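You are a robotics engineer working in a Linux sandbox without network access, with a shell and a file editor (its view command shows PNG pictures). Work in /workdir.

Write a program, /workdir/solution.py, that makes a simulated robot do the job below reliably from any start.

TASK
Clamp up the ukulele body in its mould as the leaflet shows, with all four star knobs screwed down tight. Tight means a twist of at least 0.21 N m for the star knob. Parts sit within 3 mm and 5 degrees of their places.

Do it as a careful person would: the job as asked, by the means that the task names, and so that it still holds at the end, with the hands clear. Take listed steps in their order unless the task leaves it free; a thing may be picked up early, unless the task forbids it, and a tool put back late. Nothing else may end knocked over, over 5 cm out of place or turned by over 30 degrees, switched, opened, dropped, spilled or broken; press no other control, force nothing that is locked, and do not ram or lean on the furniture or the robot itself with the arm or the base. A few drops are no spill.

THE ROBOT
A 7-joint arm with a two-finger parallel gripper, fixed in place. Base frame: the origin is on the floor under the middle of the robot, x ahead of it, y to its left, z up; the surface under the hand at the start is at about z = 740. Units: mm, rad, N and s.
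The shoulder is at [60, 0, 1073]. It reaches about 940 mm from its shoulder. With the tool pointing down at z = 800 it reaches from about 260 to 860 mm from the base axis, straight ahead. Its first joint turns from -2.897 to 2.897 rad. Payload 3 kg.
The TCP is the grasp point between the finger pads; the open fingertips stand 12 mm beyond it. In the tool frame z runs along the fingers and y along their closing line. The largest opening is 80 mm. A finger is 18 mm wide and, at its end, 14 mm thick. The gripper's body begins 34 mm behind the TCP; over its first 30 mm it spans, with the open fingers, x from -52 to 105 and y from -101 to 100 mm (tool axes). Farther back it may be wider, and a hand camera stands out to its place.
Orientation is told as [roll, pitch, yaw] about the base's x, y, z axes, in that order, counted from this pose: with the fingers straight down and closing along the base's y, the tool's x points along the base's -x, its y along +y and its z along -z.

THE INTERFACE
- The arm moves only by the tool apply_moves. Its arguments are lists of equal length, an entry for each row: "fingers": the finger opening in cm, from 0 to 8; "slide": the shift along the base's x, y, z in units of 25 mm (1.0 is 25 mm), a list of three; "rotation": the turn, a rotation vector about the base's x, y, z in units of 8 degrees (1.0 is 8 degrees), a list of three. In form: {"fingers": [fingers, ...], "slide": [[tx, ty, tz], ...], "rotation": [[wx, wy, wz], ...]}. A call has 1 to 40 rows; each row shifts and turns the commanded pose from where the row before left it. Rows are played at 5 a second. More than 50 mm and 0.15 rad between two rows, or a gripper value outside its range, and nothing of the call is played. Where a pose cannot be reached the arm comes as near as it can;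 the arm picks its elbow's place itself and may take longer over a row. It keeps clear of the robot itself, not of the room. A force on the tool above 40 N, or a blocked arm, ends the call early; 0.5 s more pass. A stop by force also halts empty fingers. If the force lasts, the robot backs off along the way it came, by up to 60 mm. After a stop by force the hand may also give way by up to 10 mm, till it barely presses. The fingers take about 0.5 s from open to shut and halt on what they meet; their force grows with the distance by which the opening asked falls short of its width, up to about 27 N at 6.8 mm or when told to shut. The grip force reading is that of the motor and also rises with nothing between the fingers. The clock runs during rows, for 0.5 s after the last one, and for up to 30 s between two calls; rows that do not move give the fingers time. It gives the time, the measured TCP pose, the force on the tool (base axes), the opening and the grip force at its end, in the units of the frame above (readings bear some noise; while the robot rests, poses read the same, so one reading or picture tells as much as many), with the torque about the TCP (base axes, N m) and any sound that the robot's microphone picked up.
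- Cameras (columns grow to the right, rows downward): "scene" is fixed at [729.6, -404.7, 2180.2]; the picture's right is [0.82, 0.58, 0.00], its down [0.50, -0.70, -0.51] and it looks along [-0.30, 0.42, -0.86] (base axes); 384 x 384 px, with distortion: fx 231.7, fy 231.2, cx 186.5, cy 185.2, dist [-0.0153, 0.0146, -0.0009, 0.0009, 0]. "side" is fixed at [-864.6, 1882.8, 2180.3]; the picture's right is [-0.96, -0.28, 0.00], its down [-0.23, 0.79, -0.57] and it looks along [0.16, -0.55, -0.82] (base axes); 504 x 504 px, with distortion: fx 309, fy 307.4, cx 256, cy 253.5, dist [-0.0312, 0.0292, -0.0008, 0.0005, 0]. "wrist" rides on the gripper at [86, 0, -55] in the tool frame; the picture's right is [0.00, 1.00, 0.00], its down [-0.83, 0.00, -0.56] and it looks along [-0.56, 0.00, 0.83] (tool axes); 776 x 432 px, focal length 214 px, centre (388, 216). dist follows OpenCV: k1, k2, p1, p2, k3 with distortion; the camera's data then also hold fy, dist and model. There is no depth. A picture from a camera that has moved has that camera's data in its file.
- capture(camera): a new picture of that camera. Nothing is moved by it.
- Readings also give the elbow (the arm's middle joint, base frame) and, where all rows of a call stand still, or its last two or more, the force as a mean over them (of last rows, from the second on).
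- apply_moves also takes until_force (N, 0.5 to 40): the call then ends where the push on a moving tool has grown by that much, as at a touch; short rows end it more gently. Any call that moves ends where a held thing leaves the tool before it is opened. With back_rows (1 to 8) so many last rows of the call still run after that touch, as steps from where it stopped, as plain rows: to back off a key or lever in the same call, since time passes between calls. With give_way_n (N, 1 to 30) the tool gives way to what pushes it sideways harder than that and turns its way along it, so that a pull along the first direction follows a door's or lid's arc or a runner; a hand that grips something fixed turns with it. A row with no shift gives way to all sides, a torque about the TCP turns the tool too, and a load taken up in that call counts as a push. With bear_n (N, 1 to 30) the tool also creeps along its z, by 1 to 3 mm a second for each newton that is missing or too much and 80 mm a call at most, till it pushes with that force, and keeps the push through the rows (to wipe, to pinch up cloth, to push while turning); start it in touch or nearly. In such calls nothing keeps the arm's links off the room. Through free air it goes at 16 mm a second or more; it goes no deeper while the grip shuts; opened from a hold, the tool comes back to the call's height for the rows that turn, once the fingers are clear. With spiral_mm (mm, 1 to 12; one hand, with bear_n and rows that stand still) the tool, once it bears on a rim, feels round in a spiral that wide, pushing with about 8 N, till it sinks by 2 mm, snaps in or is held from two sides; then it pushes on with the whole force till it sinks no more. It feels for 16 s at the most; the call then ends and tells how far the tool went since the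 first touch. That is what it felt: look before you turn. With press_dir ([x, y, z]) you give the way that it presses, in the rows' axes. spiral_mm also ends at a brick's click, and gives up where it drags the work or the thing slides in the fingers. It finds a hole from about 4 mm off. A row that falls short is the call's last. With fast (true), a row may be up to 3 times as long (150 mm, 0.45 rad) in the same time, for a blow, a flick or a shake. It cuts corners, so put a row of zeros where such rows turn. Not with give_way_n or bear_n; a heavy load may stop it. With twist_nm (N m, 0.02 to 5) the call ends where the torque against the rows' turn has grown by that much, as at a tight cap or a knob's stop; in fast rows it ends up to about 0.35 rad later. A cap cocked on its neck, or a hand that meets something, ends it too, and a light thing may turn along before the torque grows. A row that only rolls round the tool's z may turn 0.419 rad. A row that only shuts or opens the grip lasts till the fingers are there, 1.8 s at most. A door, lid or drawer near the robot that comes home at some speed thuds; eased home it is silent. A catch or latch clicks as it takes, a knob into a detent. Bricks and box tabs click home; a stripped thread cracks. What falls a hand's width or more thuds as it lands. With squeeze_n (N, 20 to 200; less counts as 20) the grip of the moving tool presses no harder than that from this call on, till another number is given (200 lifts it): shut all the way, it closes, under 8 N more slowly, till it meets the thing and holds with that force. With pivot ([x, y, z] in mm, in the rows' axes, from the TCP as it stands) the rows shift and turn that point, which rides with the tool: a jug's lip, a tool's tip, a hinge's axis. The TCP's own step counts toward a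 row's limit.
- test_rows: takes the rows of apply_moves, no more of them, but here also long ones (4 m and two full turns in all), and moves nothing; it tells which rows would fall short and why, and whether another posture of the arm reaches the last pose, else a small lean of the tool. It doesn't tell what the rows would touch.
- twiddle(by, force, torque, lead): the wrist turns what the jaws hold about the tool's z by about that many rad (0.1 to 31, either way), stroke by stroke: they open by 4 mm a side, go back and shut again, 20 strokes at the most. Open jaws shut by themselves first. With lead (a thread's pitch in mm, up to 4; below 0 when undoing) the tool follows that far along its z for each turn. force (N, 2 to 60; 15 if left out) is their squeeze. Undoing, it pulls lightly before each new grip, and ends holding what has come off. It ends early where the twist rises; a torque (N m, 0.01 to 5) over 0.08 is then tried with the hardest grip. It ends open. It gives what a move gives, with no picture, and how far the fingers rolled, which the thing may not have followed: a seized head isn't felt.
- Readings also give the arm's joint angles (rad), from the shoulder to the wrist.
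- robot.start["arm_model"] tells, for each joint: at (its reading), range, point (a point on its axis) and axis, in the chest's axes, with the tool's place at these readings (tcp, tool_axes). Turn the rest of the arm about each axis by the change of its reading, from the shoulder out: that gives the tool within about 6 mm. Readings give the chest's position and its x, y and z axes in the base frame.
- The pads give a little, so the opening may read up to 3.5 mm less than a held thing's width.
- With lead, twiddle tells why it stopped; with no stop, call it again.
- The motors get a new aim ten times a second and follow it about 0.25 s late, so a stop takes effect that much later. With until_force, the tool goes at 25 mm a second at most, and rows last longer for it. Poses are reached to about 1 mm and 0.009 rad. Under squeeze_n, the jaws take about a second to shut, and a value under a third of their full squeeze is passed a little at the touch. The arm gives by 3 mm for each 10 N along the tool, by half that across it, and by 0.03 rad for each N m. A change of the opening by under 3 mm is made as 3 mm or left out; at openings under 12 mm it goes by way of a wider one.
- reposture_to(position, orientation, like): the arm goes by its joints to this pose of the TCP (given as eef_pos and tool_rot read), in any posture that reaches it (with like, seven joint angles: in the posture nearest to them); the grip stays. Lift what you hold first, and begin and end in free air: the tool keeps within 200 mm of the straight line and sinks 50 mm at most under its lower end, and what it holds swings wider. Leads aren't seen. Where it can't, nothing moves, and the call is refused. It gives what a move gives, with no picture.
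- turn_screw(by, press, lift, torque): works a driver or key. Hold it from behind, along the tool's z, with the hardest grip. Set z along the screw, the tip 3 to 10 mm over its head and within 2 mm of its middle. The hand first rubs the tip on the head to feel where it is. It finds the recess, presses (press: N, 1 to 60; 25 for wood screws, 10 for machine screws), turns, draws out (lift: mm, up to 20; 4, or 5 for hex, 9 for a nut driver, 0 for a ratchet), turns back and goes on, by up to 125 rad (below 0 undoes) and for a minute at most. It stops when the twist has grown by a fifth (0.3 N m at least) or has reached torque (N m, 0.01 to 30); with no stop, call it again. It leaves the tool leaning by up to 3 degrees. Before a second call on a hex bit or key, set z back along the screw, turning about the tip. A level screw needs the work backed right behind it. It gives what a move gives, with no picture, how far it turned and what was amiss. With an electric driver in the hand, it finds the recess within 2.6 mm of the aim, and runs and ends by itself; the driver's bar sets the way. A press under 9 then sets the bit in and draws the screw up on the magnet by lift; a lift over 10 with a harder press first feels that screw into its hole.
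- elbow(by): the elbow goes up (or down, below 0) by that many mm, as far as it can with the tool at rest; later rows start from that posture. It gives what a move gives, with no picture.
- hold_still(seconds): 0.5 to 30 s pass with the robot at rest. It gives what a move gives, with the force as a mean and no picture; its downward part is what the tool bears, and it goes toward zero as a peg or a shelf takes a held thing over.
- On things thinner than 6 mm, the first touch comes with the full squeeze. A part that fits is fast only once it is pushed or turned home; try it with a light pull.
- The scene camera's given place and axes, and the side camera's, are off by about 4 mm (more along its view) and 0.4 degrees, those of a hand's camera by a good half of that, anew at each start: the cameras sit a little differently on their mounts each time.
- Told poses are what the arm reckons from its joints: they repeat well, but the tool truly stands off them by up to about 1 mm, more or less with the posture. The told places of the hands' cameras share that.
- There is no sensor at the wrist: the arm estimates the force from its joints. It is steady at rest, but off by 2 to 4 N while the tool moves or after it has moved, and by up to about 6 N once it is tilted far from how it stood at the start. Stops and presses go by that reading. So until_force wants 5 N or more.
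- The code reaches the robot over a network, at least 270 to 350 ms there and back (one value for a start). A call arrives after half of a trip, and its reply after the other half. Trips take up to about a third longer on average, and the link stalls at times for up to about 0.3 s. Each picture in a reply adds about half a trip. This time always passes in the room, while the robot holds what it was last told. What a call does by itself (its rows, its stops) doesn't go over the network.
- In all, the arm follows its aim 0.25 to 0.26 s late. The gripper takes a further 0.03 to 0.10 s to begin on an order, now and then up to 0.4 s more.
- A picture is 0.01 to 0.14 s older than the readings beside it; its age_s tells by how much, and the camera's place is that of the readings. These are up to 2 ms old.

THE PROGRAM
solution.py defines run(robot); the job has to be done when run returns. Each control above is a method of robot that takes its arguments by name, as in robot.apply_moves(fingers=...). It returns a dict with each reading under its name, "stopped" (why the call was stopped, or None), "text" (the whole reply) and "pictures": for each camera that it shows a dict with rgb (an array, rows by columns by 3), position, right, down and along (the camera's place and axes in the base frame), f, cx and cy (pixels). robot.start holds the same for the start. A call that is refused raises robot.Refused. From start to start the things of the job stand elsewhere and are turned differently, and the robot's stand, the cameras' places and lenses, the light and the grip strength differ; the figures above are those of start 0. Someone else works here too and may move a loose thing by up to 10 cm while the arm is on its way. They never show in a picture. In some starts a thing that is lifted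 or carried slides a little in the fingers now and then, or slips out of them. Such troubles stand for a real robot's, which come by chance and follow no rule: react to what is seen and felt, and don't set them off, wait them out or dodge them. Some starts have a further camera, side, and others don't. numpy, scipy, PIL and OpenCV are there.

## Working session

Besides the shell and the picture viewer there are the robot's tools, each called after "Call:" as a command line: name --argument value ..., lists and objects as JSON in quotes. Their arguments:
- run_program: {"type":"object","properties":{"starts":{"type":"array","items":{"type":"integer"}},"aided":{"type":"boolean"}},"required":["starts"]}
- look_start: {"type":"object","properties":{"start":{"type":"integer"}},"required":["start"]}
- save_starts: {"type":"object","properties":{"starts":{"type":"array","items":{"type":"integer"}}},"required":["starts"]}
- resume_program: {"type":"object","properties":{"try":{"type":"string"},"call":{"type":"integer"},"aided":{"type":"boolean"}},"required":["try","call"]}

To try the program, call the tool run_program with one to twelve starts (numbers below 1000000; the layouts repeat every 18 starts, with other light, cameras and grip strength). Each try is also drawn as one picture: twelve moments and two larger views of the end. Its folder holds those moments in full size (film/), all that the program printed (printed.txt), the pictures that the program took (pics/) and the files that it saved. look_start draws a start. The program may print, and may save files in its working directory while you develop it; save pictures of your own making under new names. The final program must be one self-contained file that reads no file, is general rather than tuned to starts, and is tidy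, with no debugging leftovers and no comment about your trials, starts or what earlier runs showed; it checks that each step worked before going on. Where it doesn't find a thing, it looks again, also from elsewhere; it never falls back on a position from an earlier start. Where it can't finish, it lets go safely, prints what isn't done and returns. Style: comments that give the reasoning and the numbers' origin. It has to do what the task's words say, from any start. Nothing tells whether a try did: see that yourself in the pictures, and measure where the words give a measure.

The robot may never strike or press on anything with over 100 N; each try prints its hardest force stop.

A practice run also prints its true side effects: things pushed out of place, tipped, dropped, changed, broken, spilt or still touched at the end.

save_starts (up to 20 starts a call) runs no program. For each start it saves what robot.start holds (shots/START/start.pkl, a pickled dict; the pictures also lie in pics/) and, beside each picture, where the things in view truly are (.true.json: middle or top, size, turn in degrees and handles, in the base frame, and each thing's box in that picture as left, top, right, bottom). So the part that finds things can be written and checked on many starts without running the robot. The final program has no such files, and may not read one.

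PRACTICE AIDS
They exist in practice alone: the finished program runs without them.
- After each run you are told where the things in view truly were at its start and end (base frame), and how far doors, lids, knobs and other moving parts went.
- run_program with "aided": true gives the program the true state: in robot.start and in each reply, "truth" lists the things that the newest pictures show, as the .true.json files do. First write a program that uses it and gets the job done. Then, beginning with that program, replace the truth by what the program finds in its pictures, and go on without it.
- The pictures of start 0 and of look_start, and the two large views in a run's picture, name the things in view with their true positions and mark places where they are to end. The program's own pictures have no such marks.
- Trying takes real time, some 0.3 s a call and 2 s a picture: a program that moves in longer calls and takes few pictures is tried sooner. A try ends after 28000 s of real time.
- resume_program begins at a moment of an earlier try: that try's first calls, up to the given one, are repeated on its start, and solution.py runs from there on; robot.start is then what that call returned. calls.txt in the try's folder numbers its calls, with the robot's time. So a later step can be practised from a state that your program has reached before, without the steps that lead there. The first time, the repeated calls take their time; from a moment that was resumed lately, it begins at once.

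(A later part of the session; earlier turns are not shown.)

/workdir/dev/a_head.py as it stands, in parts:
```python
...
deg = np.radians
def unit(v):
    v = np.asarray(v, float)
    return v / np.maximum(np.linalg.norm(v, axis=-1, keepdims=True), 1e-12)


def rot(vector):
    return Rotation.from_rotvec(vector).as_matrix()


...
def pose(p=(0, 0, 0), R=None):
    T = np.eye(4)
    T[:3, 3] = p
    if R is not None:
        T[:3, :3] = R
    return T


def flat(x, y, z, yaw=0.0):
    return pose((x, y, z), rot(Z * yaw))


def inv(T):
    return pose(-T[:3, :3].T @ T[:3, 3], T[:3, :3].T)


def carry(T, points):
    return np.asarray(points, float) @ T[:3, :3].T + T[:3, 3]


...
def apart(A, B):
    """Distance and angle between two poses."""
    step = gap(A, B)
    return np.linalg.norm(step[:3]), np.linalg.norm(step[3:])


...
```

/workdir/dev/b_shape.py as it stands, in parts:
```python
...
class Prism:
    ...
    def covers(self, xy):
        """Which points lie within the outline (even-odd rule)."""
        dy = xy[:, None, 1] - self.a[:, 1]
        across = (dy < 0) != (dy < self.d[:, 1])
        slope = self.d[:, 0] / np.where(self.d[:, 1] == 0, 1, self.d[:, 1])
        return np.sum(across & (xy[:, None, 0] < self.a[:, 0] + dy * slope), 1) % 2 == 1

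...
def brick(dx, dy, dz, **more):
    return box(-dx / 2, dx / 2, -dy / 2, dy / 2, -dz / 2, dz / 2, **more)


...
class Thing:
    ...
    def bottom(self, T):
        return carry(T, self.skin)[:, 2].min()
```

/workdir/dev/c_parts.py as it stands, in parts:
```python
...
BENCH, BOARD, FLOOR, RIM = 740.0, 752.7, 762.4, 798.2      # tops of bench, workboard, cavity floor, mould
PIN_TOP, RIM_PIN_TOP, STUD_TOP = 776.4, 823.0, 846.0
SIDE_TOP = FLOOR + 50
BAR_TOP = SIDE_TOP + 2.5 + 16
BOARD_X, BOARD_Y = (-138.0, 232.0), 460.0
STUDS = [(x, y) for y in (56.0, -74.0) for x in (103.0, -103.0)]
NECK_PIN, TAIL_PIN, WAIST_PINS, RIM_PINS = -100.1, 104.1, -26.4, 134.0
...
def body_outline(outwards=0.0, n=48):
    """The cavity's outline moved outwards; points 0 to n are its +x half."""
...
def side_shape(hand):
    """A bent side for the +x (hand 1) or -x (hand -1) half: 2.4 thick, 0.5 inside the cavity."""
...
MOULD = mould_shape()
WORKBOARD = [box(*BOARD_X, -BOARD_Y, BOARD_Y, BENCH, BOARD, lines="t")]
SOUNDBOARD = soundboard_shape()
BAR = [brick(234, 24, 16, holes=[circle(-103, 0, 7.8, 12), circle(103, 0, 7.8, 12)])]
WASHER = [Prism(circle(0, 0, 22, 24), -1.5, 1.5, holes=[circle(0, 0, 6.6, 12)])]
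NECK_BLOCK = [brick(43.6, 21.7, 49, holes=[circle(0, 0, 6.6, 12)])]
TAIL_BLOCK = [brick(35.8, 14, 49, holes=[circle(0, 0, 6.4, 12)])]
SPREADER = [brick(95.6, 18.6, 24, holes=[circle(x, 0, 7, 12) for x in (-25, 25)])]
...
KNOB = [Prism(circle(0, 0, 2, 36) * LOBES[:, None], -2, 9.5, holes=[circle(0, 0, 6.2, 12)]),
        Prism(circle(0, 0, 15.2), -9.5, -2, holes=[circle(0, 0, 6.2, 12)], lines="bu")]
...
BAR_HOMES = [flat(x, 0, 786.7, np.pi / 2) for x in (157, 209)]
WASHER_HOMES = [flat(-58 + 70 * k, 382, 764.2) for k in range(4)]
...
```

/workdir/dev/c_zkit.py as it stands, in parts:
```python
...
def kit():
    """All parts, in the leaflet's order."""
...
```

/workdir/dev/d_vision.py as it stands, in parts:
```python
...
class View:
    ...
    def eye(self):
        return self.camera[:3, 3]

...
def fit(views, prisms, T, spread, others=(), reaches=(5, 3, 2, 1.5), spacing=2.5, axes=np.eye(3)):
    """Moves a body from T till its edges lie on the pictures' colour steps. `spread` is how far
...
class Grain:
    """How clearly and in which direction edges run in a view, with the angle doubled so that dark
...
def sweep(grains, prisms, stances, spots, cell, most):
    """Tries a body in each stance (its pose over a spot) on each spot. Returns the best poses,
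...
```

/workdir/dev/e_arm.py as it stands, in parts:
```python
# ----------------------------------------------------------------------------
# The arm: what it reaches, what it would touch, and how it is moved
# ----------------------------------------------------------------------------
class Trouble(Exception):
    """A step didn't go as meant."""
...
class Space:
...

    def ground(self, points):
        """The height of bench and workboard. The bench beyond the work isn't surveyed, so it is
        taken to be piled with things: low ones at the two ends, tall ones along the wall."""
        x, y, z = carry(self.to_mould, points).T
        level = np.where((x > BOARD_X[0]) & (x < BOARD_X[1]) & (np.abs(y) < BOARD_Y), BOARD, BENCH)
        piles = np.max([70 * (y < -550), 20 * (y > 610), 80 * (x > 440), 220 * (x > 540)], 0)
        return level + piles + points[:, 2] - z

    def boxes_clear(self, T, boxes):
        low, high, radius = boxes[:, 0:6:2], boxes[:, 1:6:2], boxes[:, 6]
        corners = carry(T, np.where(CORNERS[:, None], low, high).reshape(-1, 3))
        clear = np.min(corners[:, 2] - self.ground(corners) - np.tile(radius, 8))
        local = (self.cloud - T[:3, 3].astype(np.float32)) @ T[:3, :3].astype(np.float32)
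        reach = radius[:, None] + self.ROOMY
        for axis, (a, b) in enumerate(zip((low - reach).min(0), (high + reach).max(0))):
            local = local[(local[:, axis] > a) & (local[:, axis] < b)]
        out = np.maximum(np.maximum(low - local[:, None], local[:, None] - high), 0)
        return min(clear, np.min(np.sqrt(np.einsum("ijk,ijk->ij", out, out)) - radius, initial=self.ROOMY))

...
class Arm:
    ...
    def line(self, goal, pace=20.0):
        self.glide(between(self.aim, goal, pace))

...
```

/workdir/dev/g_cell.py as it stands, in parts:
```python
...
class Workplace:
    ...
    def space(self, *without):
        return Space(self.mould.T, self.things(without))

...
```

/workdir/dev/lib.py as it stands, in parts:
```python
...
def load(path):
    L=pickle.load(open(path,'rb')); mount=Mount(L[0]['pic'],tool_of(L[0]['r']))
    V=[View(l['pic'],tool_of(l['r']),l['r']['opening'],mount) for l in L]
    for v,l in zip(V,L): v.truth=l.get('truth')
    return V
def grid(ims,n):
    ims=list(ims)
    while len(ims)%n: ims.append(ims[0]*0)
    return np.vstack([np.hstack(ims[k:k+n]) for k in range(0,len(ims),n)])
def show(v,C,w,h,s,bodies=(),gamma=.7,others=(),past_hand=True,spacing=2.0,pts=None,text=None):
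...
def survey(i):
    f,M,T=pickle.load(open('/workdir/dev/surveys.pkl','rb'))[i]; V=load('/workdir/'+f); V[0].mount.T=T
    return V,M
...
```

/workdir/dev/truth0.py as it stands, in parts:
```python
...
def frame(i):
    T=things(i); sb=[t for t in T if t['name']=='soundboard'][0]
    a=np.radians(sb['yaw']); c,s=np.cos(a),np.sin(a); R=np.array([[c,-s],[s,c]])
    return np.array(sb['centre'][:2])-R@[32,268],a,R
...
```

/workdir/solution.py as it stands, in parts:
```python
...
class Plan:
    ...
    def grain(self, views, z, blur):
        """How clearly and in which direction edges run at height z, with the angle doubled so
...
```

View /workdir/v/a.png

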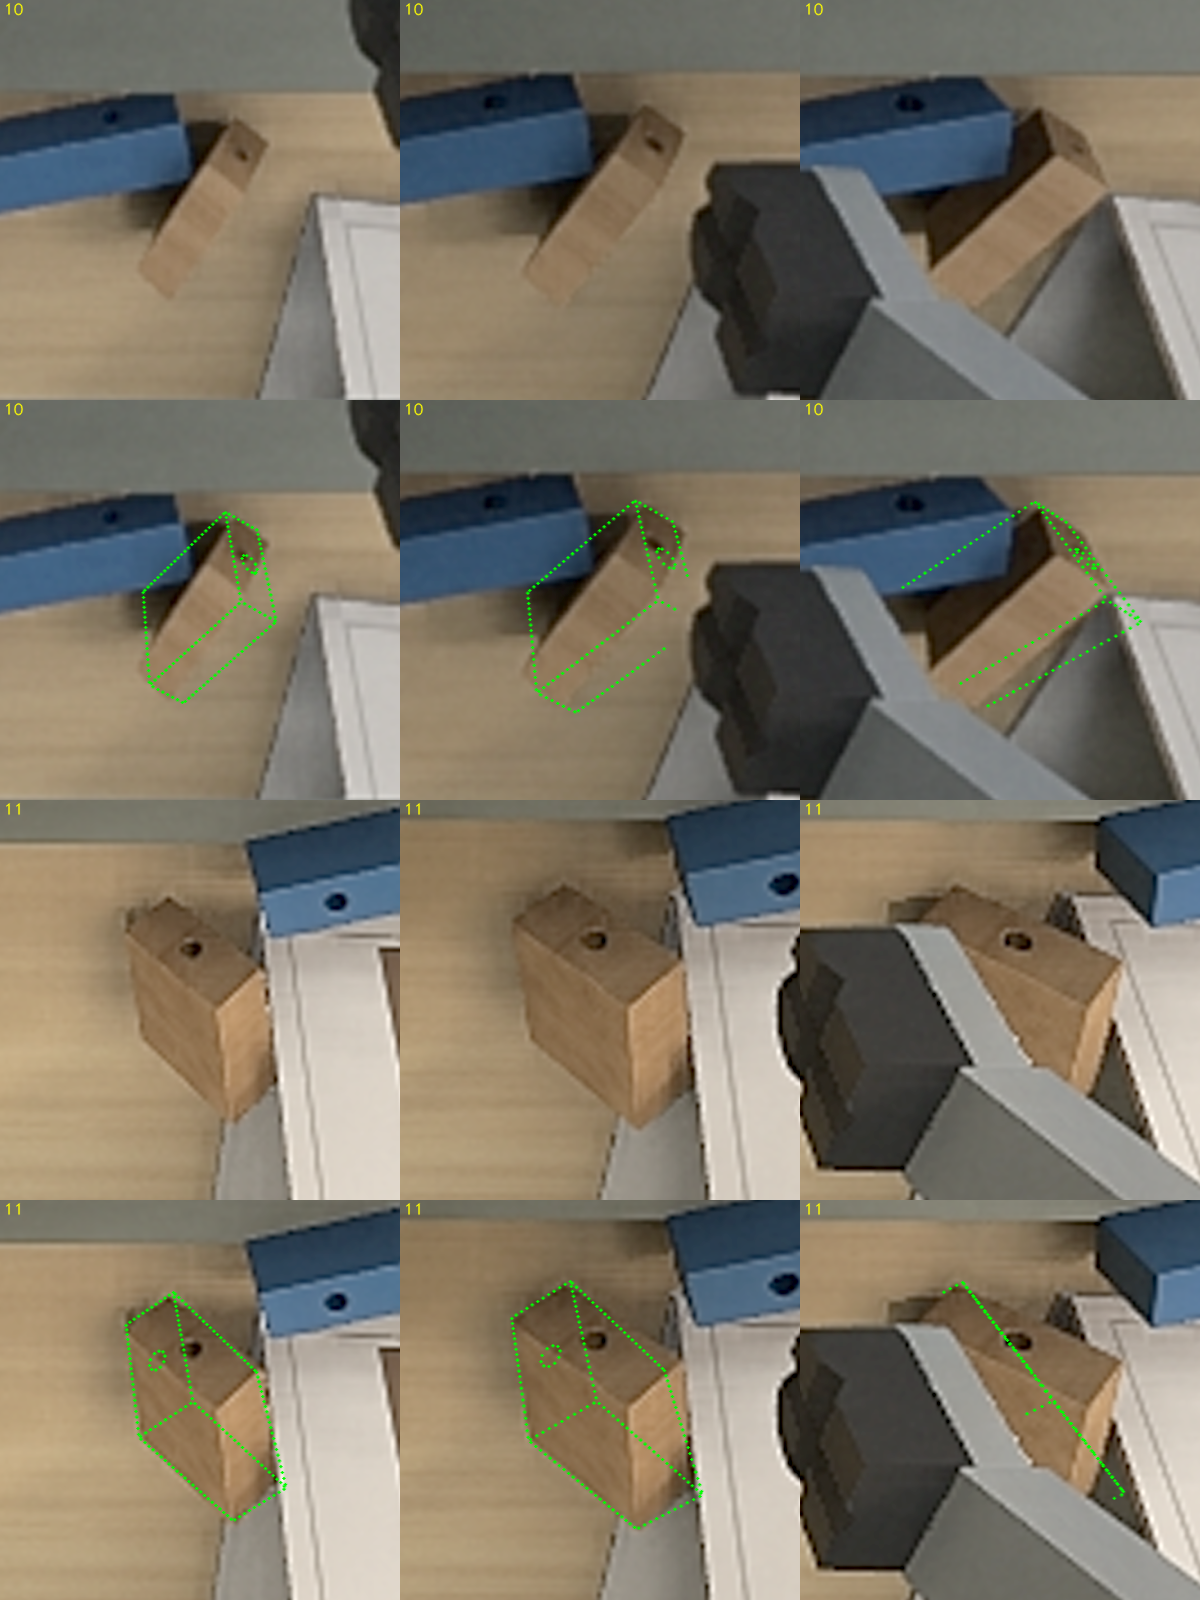

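```bash
cd /workdir; cat > dev/t14.py <<'EOF'
exec(open('/workdir/dev/lib.py').read())
ALL=pickle.load(open('dev/alltruth.pkl','rb')); K=kit()
ims=[]
for i,part in ((10,K[3]),(11,K[2])):
    V,M=survey(i); t=[t for t in ALL[i] if t['name']==part.name][0]
    views=[V[k] for k in (7,8,9)]
    r=[fit(views,part.shape,pose(t['centre'],rot(Z*a)@rot(Y*np.pi/2)@rot(Z*b)),[4,4,4,.15,.15,.15],spacing=2) for a in deg(np.arange(0,180,10)) for b in deg(np.array([-30,-15,15,30]))]
    T,sh=max(r,key=lambda x:x[1]); print(sh,T,part.bottom(T))
    for v in views[:2]: ims.append(show(v,t['centre'],400,400,6.5,[],text=i))
    ims.append(show(views[1],t['centre'],400,400,6.5,[(part.shape,T)],text=i))
    for v in [V[k] for k in (5,6,4)]: ims.append(show(v,t['centre'],400,400,8,[],text=i))
cv2.imwrite('v/a.png',grid(ims,3))
EOF
python3 dev/t14.py
```

```text
0.9182209469153515 [[ -0.18  -0.29   0.94 663.2 ]
 [  0.53   0.78   0.34 398.27]
 [ -0.83   0.56   0.01 761.27]
 [  0.     0.     0.     1.  ]] 742.1712752642655
0.9392338177014531 [[  0.49  -0.64   0.59 759.43]
 [ -0.35   0.48   0.81 392.71]
 [ -0.8   -0.6    0.02 766.54]
 [  0.     0.     0.     1.  ]] 742.2221661582206
```

View /workdir/v/a.png

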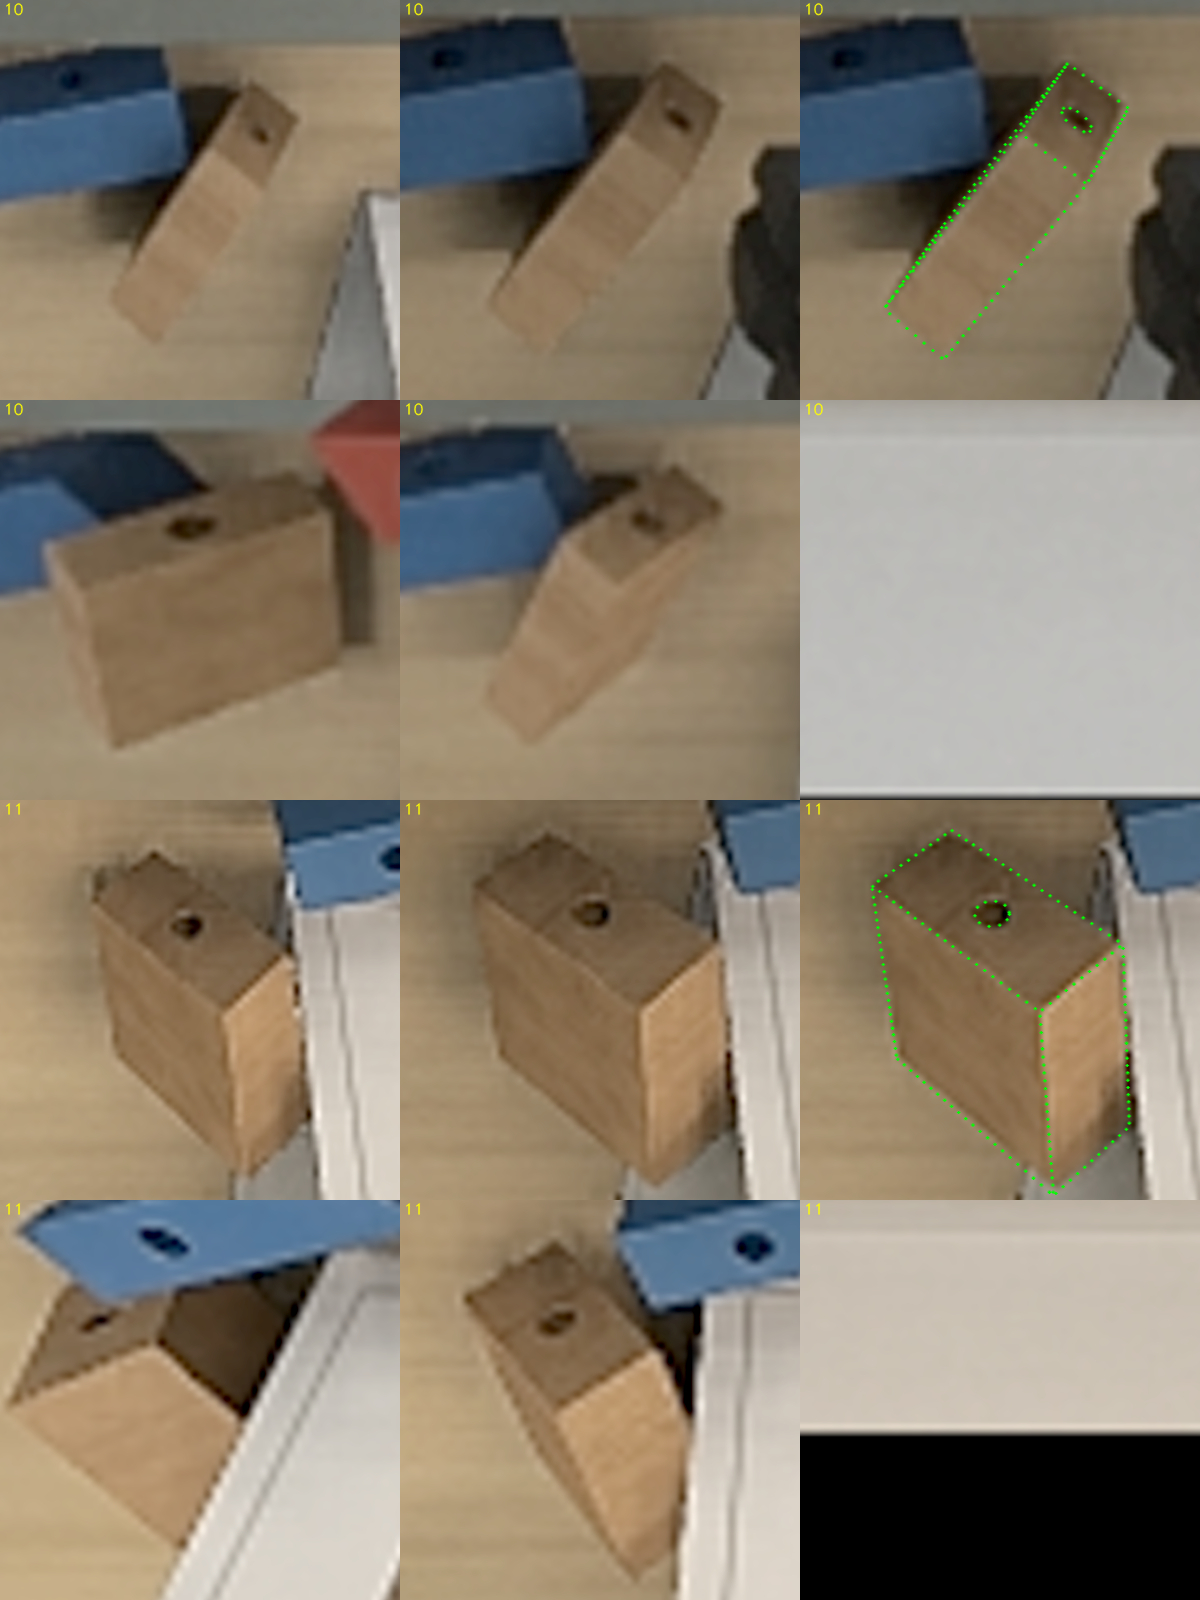

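```bash
cd /workdir; cat > dev/c_zkit.py <<'EOF'
# ----------------------------------------------------------------------------
# The parts: where each waits, where it belongs and how it is held
# ----------------------------------------------------------------------------
class Grip:
    """The tool's pose in a part's frame, the width between the pads, and how much it is disliked."""

    def __init__(self, at, closing, width, approach=-Z, cost=0.0):
        y = unit(closing)
        self.T, self.width, self.cost = pose(at, np.c_[np.cross(y, approach), y, approach]), width, cost
        # Room for a millimetre or two of error on each side; under 12 mm the jaws take a detour.
        self.before, self.after = max(13, width + 8), max(13, width + 5)


def from_above(at, closing, width, cost=0.0, leans=(0,)):
    """Grips from above with the camera on either side, leaning about the closing line."""
    return [Grip(at, side * np.array(closing, float), width, rot(unit(closing) * deg(lean)) @ -Z, cost + abs(lean) / 10)
            for side in (1, -1) for lean in leans]


def all_round(middle, size, axis):
    """Grips on two opposite faces of a box, from every direction and on any patch of them."""
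    closing, u, v = np.roll(np.eye(3), -axis, 0)
    half = np.array(size) / 2

    def face(across):
        return np.array([a * u + b * v for a in across(half @ u) for b in across(half @ v)])

    samples, grips = face(lambda h: np.linspace(-h, h, int(h) + 3)), []
    patches = face(lambda h: (0, -5, 5) if h < 3 else np.linspace(-h, h, 3 if h < 8 else 5))
    for angle, patch in itertools.product(deg([a + b for a in range(0, 360, 90) for b in (0, 18, 36, 45, 54, 72)]), patches):
        approach = rot(closing * angle) @ u
        # A pad is 18 mm square with its middle 3 mm beyond the TCP. It needs a span to hold a part
        # against turning, and the part has to stay short of the palm, which is 34 mm behind the TCP.
        local = (samples - patch) @ np.c_[np.cross(closing, approach), approach]
        under = local[np.abs(local).max(1) < 8]
        span = np.linalg.norm(np.ptp(under, axis=0)) if len(under) else 0
        if span > 6 and np.all((local[:, 1] > -33) | (np.abs(local[:, 0]) > 60)):
            cost = 12 / span + np.linalg.norm(patch) / 40
            grips += [Grip(middle + patch - 3 * approach, side * closing, size[axis], approach, cost) for side in (1, -1)]
    return grips


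def turns(count, over=False):
    """The turns about z, and the flips, that leave a part looking the same."""
    return np.array([pose(R=rot(Z * 2 * np.pi * k / count) @ flip)
                     for k in range(count) for flip in ([np.eye(3), rot(X * np.pi)] if over else [np.eye(3)])])


class Part(Thing):
    """`home` (its rest on the workboard, if it has one) and `seat` are in the mould's frame. `depth` is
    how far it slides from meeting its pins or pocket to its seat, `over` the height at which it is clear
    of all. `grips` serve to seat it. `ups` are its directions that may point up when it lies loose, and
    `faces` the box and the closing axes by which it can be turned over."""

    def __init__(self, name, shape, home, seat, twins, grips, depth, over, ups=(Z,), faces=()):
        super().__init__(name, shape)
        self.home, self.seat, self.twins, self.grips = home, seat, twins, grips
        self.depth, self.over, self.ups, self.faces = depth, over, ups, faces
        self.radius = np.linalg.norm(self.high - self.low) / 2
        self.middle = (self.low + self.high) / 2
        self.held = None      # its pose in the tool's frame while it is in the hand
        self.done = False

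    @functools.cached_property
    def holds(self):
        """The grips that serve to move it about on the bench."""
        return self.grips + [grip for face in self.faces for grip in all_round(*face)]

    def centre(self, T=None):
        return carry(self.T if T is None else T, self.middle)

    def stances(self, ups, step):
        """The part resting on the origin, with each of these directions up and turned by steps of about `step`."""
        count, kept = 12 * int(np.ceil(np.pi / 6 / step)), np.zeros((0, 3, 3))
        for up, k in itertools.product(ups, range(count)):
            R = rot(Z * 2 * np.pi * k / count) @ Rotation.align_vectors([Z], [up])[0].as_matrix()
            # The trace tells the angle between two rotations: twins of a kept one are left out.
            if np.einsum("kij,tij->kt", kept, R @ self.twins[:, :3, :3]).max(initial=0) < 1 + 2 * np.cos(3 / count):
                kept = np.vstack([kept, R[None]])
        return [pose(-R @ self.middle * [1, 1, 0] - Z * self.bottom(pose(R=R)), R) for R in kept]


LEANS = (0, -12, 12, -24, 24)


def side(hand):
    # Held by its wall between two pockets, near its centre of mass. 14 mm of it stand out of the mould.
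    wall = body_outline(-1.7)[:49]
    grips = []
    for y, cost in ((20, 0), (32, 1), (-50, 3)):
        k = np.argmin(np.abs(wall[:, 1] - y))
        along = wall[k + 1] - wall[k - 1]
        grips += from_above((hand * wall[k, 0], wall[k, 1], 26.5), (hand * along[1], -along[0], 0), 2.4, cost)
    home = flat(0, -285, BOARD + 25, -np.pi / 2) @ flat(15 * hand, -1.1, 0)
    return Part("bent side", side_shape(hand), home, flat(0, 0, FLOOR + 25), turns(1), grips, RIM - FLOOR, 55)


def block(name, shape, y):
    # The fingers are wider than the gap to the wall allows, so they may sit off the middle.
    size = 2 * shape[0].high
    grips = [g for off in (0, -4.5, 4.5) for g in from_above((0, off, 22), X, size[0], abs(off) / 10, LEANS)]
    return Part(name, shape, None, flat(0, y, FLOOR + 24.5), turns(2, True), grips, PIN_TOP - FLOOR, 62,
                (Z, Y, X), [(0 * Z, size, axis) for axis in range(3)])


def spreader():
    return Part("waist spreader", SPREADER, None, flat(0, WAIST_PINS, FLOOR + 12), turns(2, True),
                from_above((0, 0, 12), Y, 18.6, 0, LEANS), PIN_TOP - FLOOR, 62,
                (Z, Y, X), [(0 * Z, 2 * SPREADER[0].high, axis) for axis in (1, 2)])


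def brace(name, length, home, y):
    # The fingertips stay just above the rests. At the medium brace's middle the neck block is in their way.
    grips = [g for off in (0, -34, 34) for g in from_above((off, 0, 8.5), Y, 7, abs(off) / 20, LEANS)]
    return Part(name, [brick(length, 7, 10)], home, flat(0, y, SIDE_TOP - 5.6), turns(2, True), grips, 9.5, 20, (Z, Y))


def soundboard():
    # One finger goes into the sound hole and the other to the waist, where the two edges are nearest.
    # Each flat pad bridges a hollow edge and so stands off it a little.
    grips = []
    for hand in (1, -1):
        closing = unit([hand * 52.7, 11.5, 0])
        grips += from_above(np.array([0, -44, 7]) + 37.4 * closing, closing, 34.6, 0, (0, -12, 12))
    return Part("soundboard", SOUNDBOARD, flat(32, 268, 767.9, np.pi / 2), flat(0, 0, SIDE_TOP + 1.25), turns(1),
                grips, RIM_PIN_TOP - SIDE_TOP, 18)


def bar(home, y):
    grips = from_above((0, 0, 7.5), Y, 24, 0, (0,))
    return Part("clamp bar", BAR, home, flat(0, y, BAR_TOP - 8), turns(2, True), grips, STUD_TOP - BAR_TOP + 16, 40, (Z, Y))


def washer(home, x, y):
    return Part("washer", WASHER, home, flat(x, y, BAR_TOP + 1.5), turns(12), from_above((0, 0, 9), Y, 22),
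                STUD_TOP - BAR_TOP, 24)


def knob(x, y):
    # It may lie on its top, on two lobes, or slant on two lobes and the boss. Turned over by two lobes' tips.
    return Part("star knob", KNOB, None, flat(x, y, BAR_TOP + 3 + 9.5), turns(6), from_above((0, 0, 7), Y, 26.8),
                STUD_TOP - BAR_TOP - 3, 22, (Z, Y, -Z, unit([0, 0.8, 0.6])), [(3.75 * Z, (30.4, 2, 11.5), 0)])


def kit():
    """All parts, in the leaflet's order."""
    return ([side(1), side(-1), block("neck block", NECK_BLOCK, NECK_PIN), block("tail block", TAIL_BLOCK, TAIL_PIN),
             spreader(), brace("long brace", 160.5, flat(-33, -428, 765.8), 55),
             brace("short brace", 100, flat(147, -345, 765.8, np.pi / 2), -8),
             brace("medium brace", 115, flat(147, -428, 765.8), -80), soundboard(),
             bar(BAR_HOMES[0], 56), bar(BAR_HOMES[1], -74)]
            + [washer(home, *stud) for home, stud in zip(WASHER_HOMES, STUDS)] + [knob(*stud) for stud in STUDS])


EOF
python3 - <<'EOF'
p='/workdir/dev/f_find.py'; s=open(p).read()
s='''# ----------------------------------------------------------------------------
# Finding things whose place isn't known
# ----------------------------------------------------------------------------
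'''+s+'''def find_mould(view):
    """The mould's likeliest pose in one picture, and how well the picture bears it out."""
    spots = np.mgrid[-100:900:12, -800:800:12, 0:1].reshape(3, -1).T.astype(float)
    stances = [flat(0, 0, 0, yaw) for yaw in deg(np.arange(0, 360, 6))]
    guesses = sweep([Grain(view, [])], MOULD[:1], stances, spots, 12, 12)
    # The two ends look alike from afar, so each guess is tried the other way round too.
    return max((fit([view], MOULD, T @ twin, [20, 20, 5, 0, 0, 0.1], reaches=(10, 8, 5, 3, 2), spacing=5)
                for T in guesses for twin in turns(2)), key=lambda found: found[1], default=(None, 0))


def all_ups(count=60):
    """Directions spread evenly over the sphere, some 26 degrees apart."""
    z, angle = np.linspace(-1, 1, count), 2.4 * np.arange(count)
    return np.c_[np.sqrt(1 - z * z) * np.cos(angle), np.sqrt(1 - z * z) * np.sin(angle), z]


class Finder:
    """Looks for parts in a set of views, among the things that are known."""

    def __init__(self, views, known, space):
        self.views, self.space = views, space
        self.others = [(t.shape, t.T) for t in known]
        self.grains = [Grain(view, self.others) for view in views]

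    def spots(self, centre, radius, cell):
        grid = np.mgrid[-radius:radius + 1:cell, -radius:radius + 1:cell, 0:1].reshape(3, -1).T
        spots = centre + grid[np.linalg.norm(grid, axis=1) <= radius]
        spots[:, 2] = self.space.level(spots)
        return spots

    def rate(self, part, T):
        """Fits a guess. What is sunk into the bench or stuck in another thing is an illusion."""
        reaches = (5, 3, 2, 1.5) if part.radius < 60 else (8, 5, 3, 2, 1.5)
        others = [body for body in self.others if body[0][0] is not WORKBOARD[0]]
        T, share = fit(self.views, part.shape, T, [4, 4, 4, 0.15, 0.15, 0.15], others, reaches, max(1.5, part.radius / 25))
        return share - 0.05 * max(0, self.space.sunk(part, T) - 2), T

    def guesses(self, part, stances, spots, most):
        found = sweep(self.grains, part.shape, stances, spots, grid_cell(part), most)
        return [self.rate(part, T) for T in found]

    def lying(self, part, centre, radius, most):
        """(rating, pose) of the likeliest places of a part that lies flat."""
        cell = grid_cell(part)
        return self.guesses(part, part.stances(part.ups, 1.7 * cell / part.radius), self.spots(centre, radius, cell), most)

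    def leaning(self, part, centre):
        """The same for a part close to a spot that may lean any way, or lie on top of something."""
        cell = grid_cell(part)
        spots = self.spots(centre, 4 * cell, cell)
        stances = part.stances(all_ups(), max(1.7 * cell / part.radius, deg(15)))
        return self.guesses(part, stances, np.vstack([spots, spots + cell * Z]), 8)


def grid_cell(part):
    """Large shapes are told from the rest at a coarser grain."""
    return float(np.clip(part.radius / 16, 3, 7))


'''
open(p,'w').write(s)

p='/workdir/dev/e_arm.py'; s=open(p).read()
old=s[s.index('    def ground(self, points):'):s.index('    def boxes_clear')]
new='''    def level(self, points):
        """The height of the workboard or the bench under each point."""
        x, y, _ = carry(self.to_mould, points).T
        return np.where((x > BOARD_X[0]) & (x < BOARD_X[1]) & (np.abs(y) < BOARD_Y), BOARD, BENCH)

    def ground(self, points):
        """The bench beyond the work isn't surveyed, so it is taken to be piled with things: low ones
        at the two ends, tall ones along the wall."""
        x, y, _ = carry(self.to_mould, points).T
        return self.level(points) + np.max([70 * (y < -550), 20 * (y > 610), 80 * (x > 440), 220 * (x > 540)], 0)

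    def sunk(self, thing, T):
        """How deep a thing at T would stick in the bench, or the other things in its first prism."""
        points, prism = carry(T, thing.skin), thing.shape[0]
        local = carry(inv(T), self.cloud)
        local = local[np.all((local > prism.low) & (local < prism.high), 1)]
        local = local[prism.covers(local[:, :2])]
        depth = np.minimum(local - prism.low, prism.high - local).min(1)
        # A point just over the workboard's edge may belong to a thing that leans on it.
        under = np.min([self.level(points + step) for step in 2.5 * np.vstack([np.eye(3)[:2], -np.eye(3)[:2]])], 0)
        return max(np.max(under - points[:, 2]), 2 * depth.max(initial=0))

'''
s=s.replace(old,new)
open(p,'w').write(s)
EOF
cat > dev/t15.py <<'EOF'
exec(open('/workdir/dev/lib.py').read())
import time
K=kit()
for p in (K[2],K[3],K[4],K[-1]):
    t=time.time(); n=len(p.holds); t1=time.time(); c=grid_cell(p)
    print(p.name,n,round(t1-t,1),len(p.stances(p.ups,1.7*c/p.radius)),len(p.stances(all_ups(),max(1.7*c/p.radius,deg(15)))),time.time()-t1)
for i in range(18):
    V,M=survey(i); t=time.time(); T,sh=find_mould(V[0]); print(i,round(sh,2),np.round(apart(T,M),3),round(time.time()-t,1),end=' | ')
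EOF
python3 dev/t15.py
```

```text
neck block 2574 0.3 72 1356 0.2264542579650879
tail block 1982 0.2 72 1356 0.15814924240112305
waist spreader 1266 0.2 90 1356 0.17090606689453125
star knob 434 0.0 84 1400 0.17524194717407227
0 0.95 [0.54 0.  ] 3.2 | 1 0.94 [0.32 0.  ] 4.7 | 2 0.92 [0.79 0.  ] 3.3 | 3 0.97 [0.74 0.  ] 4.7 | 4 0.95 [0.74 0.  ] 3.0 | 5 0.93 [0.58 0.  ] 3.9 | 6 0.96 [0.98 0.  ] 4.3 | 7 0.9 [0.68 0.  ] 4.1 | 8 0.96 [0.79 0.  ] 4.7 | 9 0.93 [0.39 0.  ] 4.1 | 10 0.95 [0.94 0.  ] 5.1 | 11 0.96 [0.19 0.  ] 4.6 | 12 0.92 [1.11 0.  ] 4.0 | 13 0.92 [0.86 0.  ] 3.0 | 14 0.96 [0.5 0. ] 3.2 | 15 0.92 [3.09 0.  ] 4.0 | 16 0.93 [1.36 0.  ] 3.3 | 17 0.97 [0.42 0.  ] 3.5 | 
```

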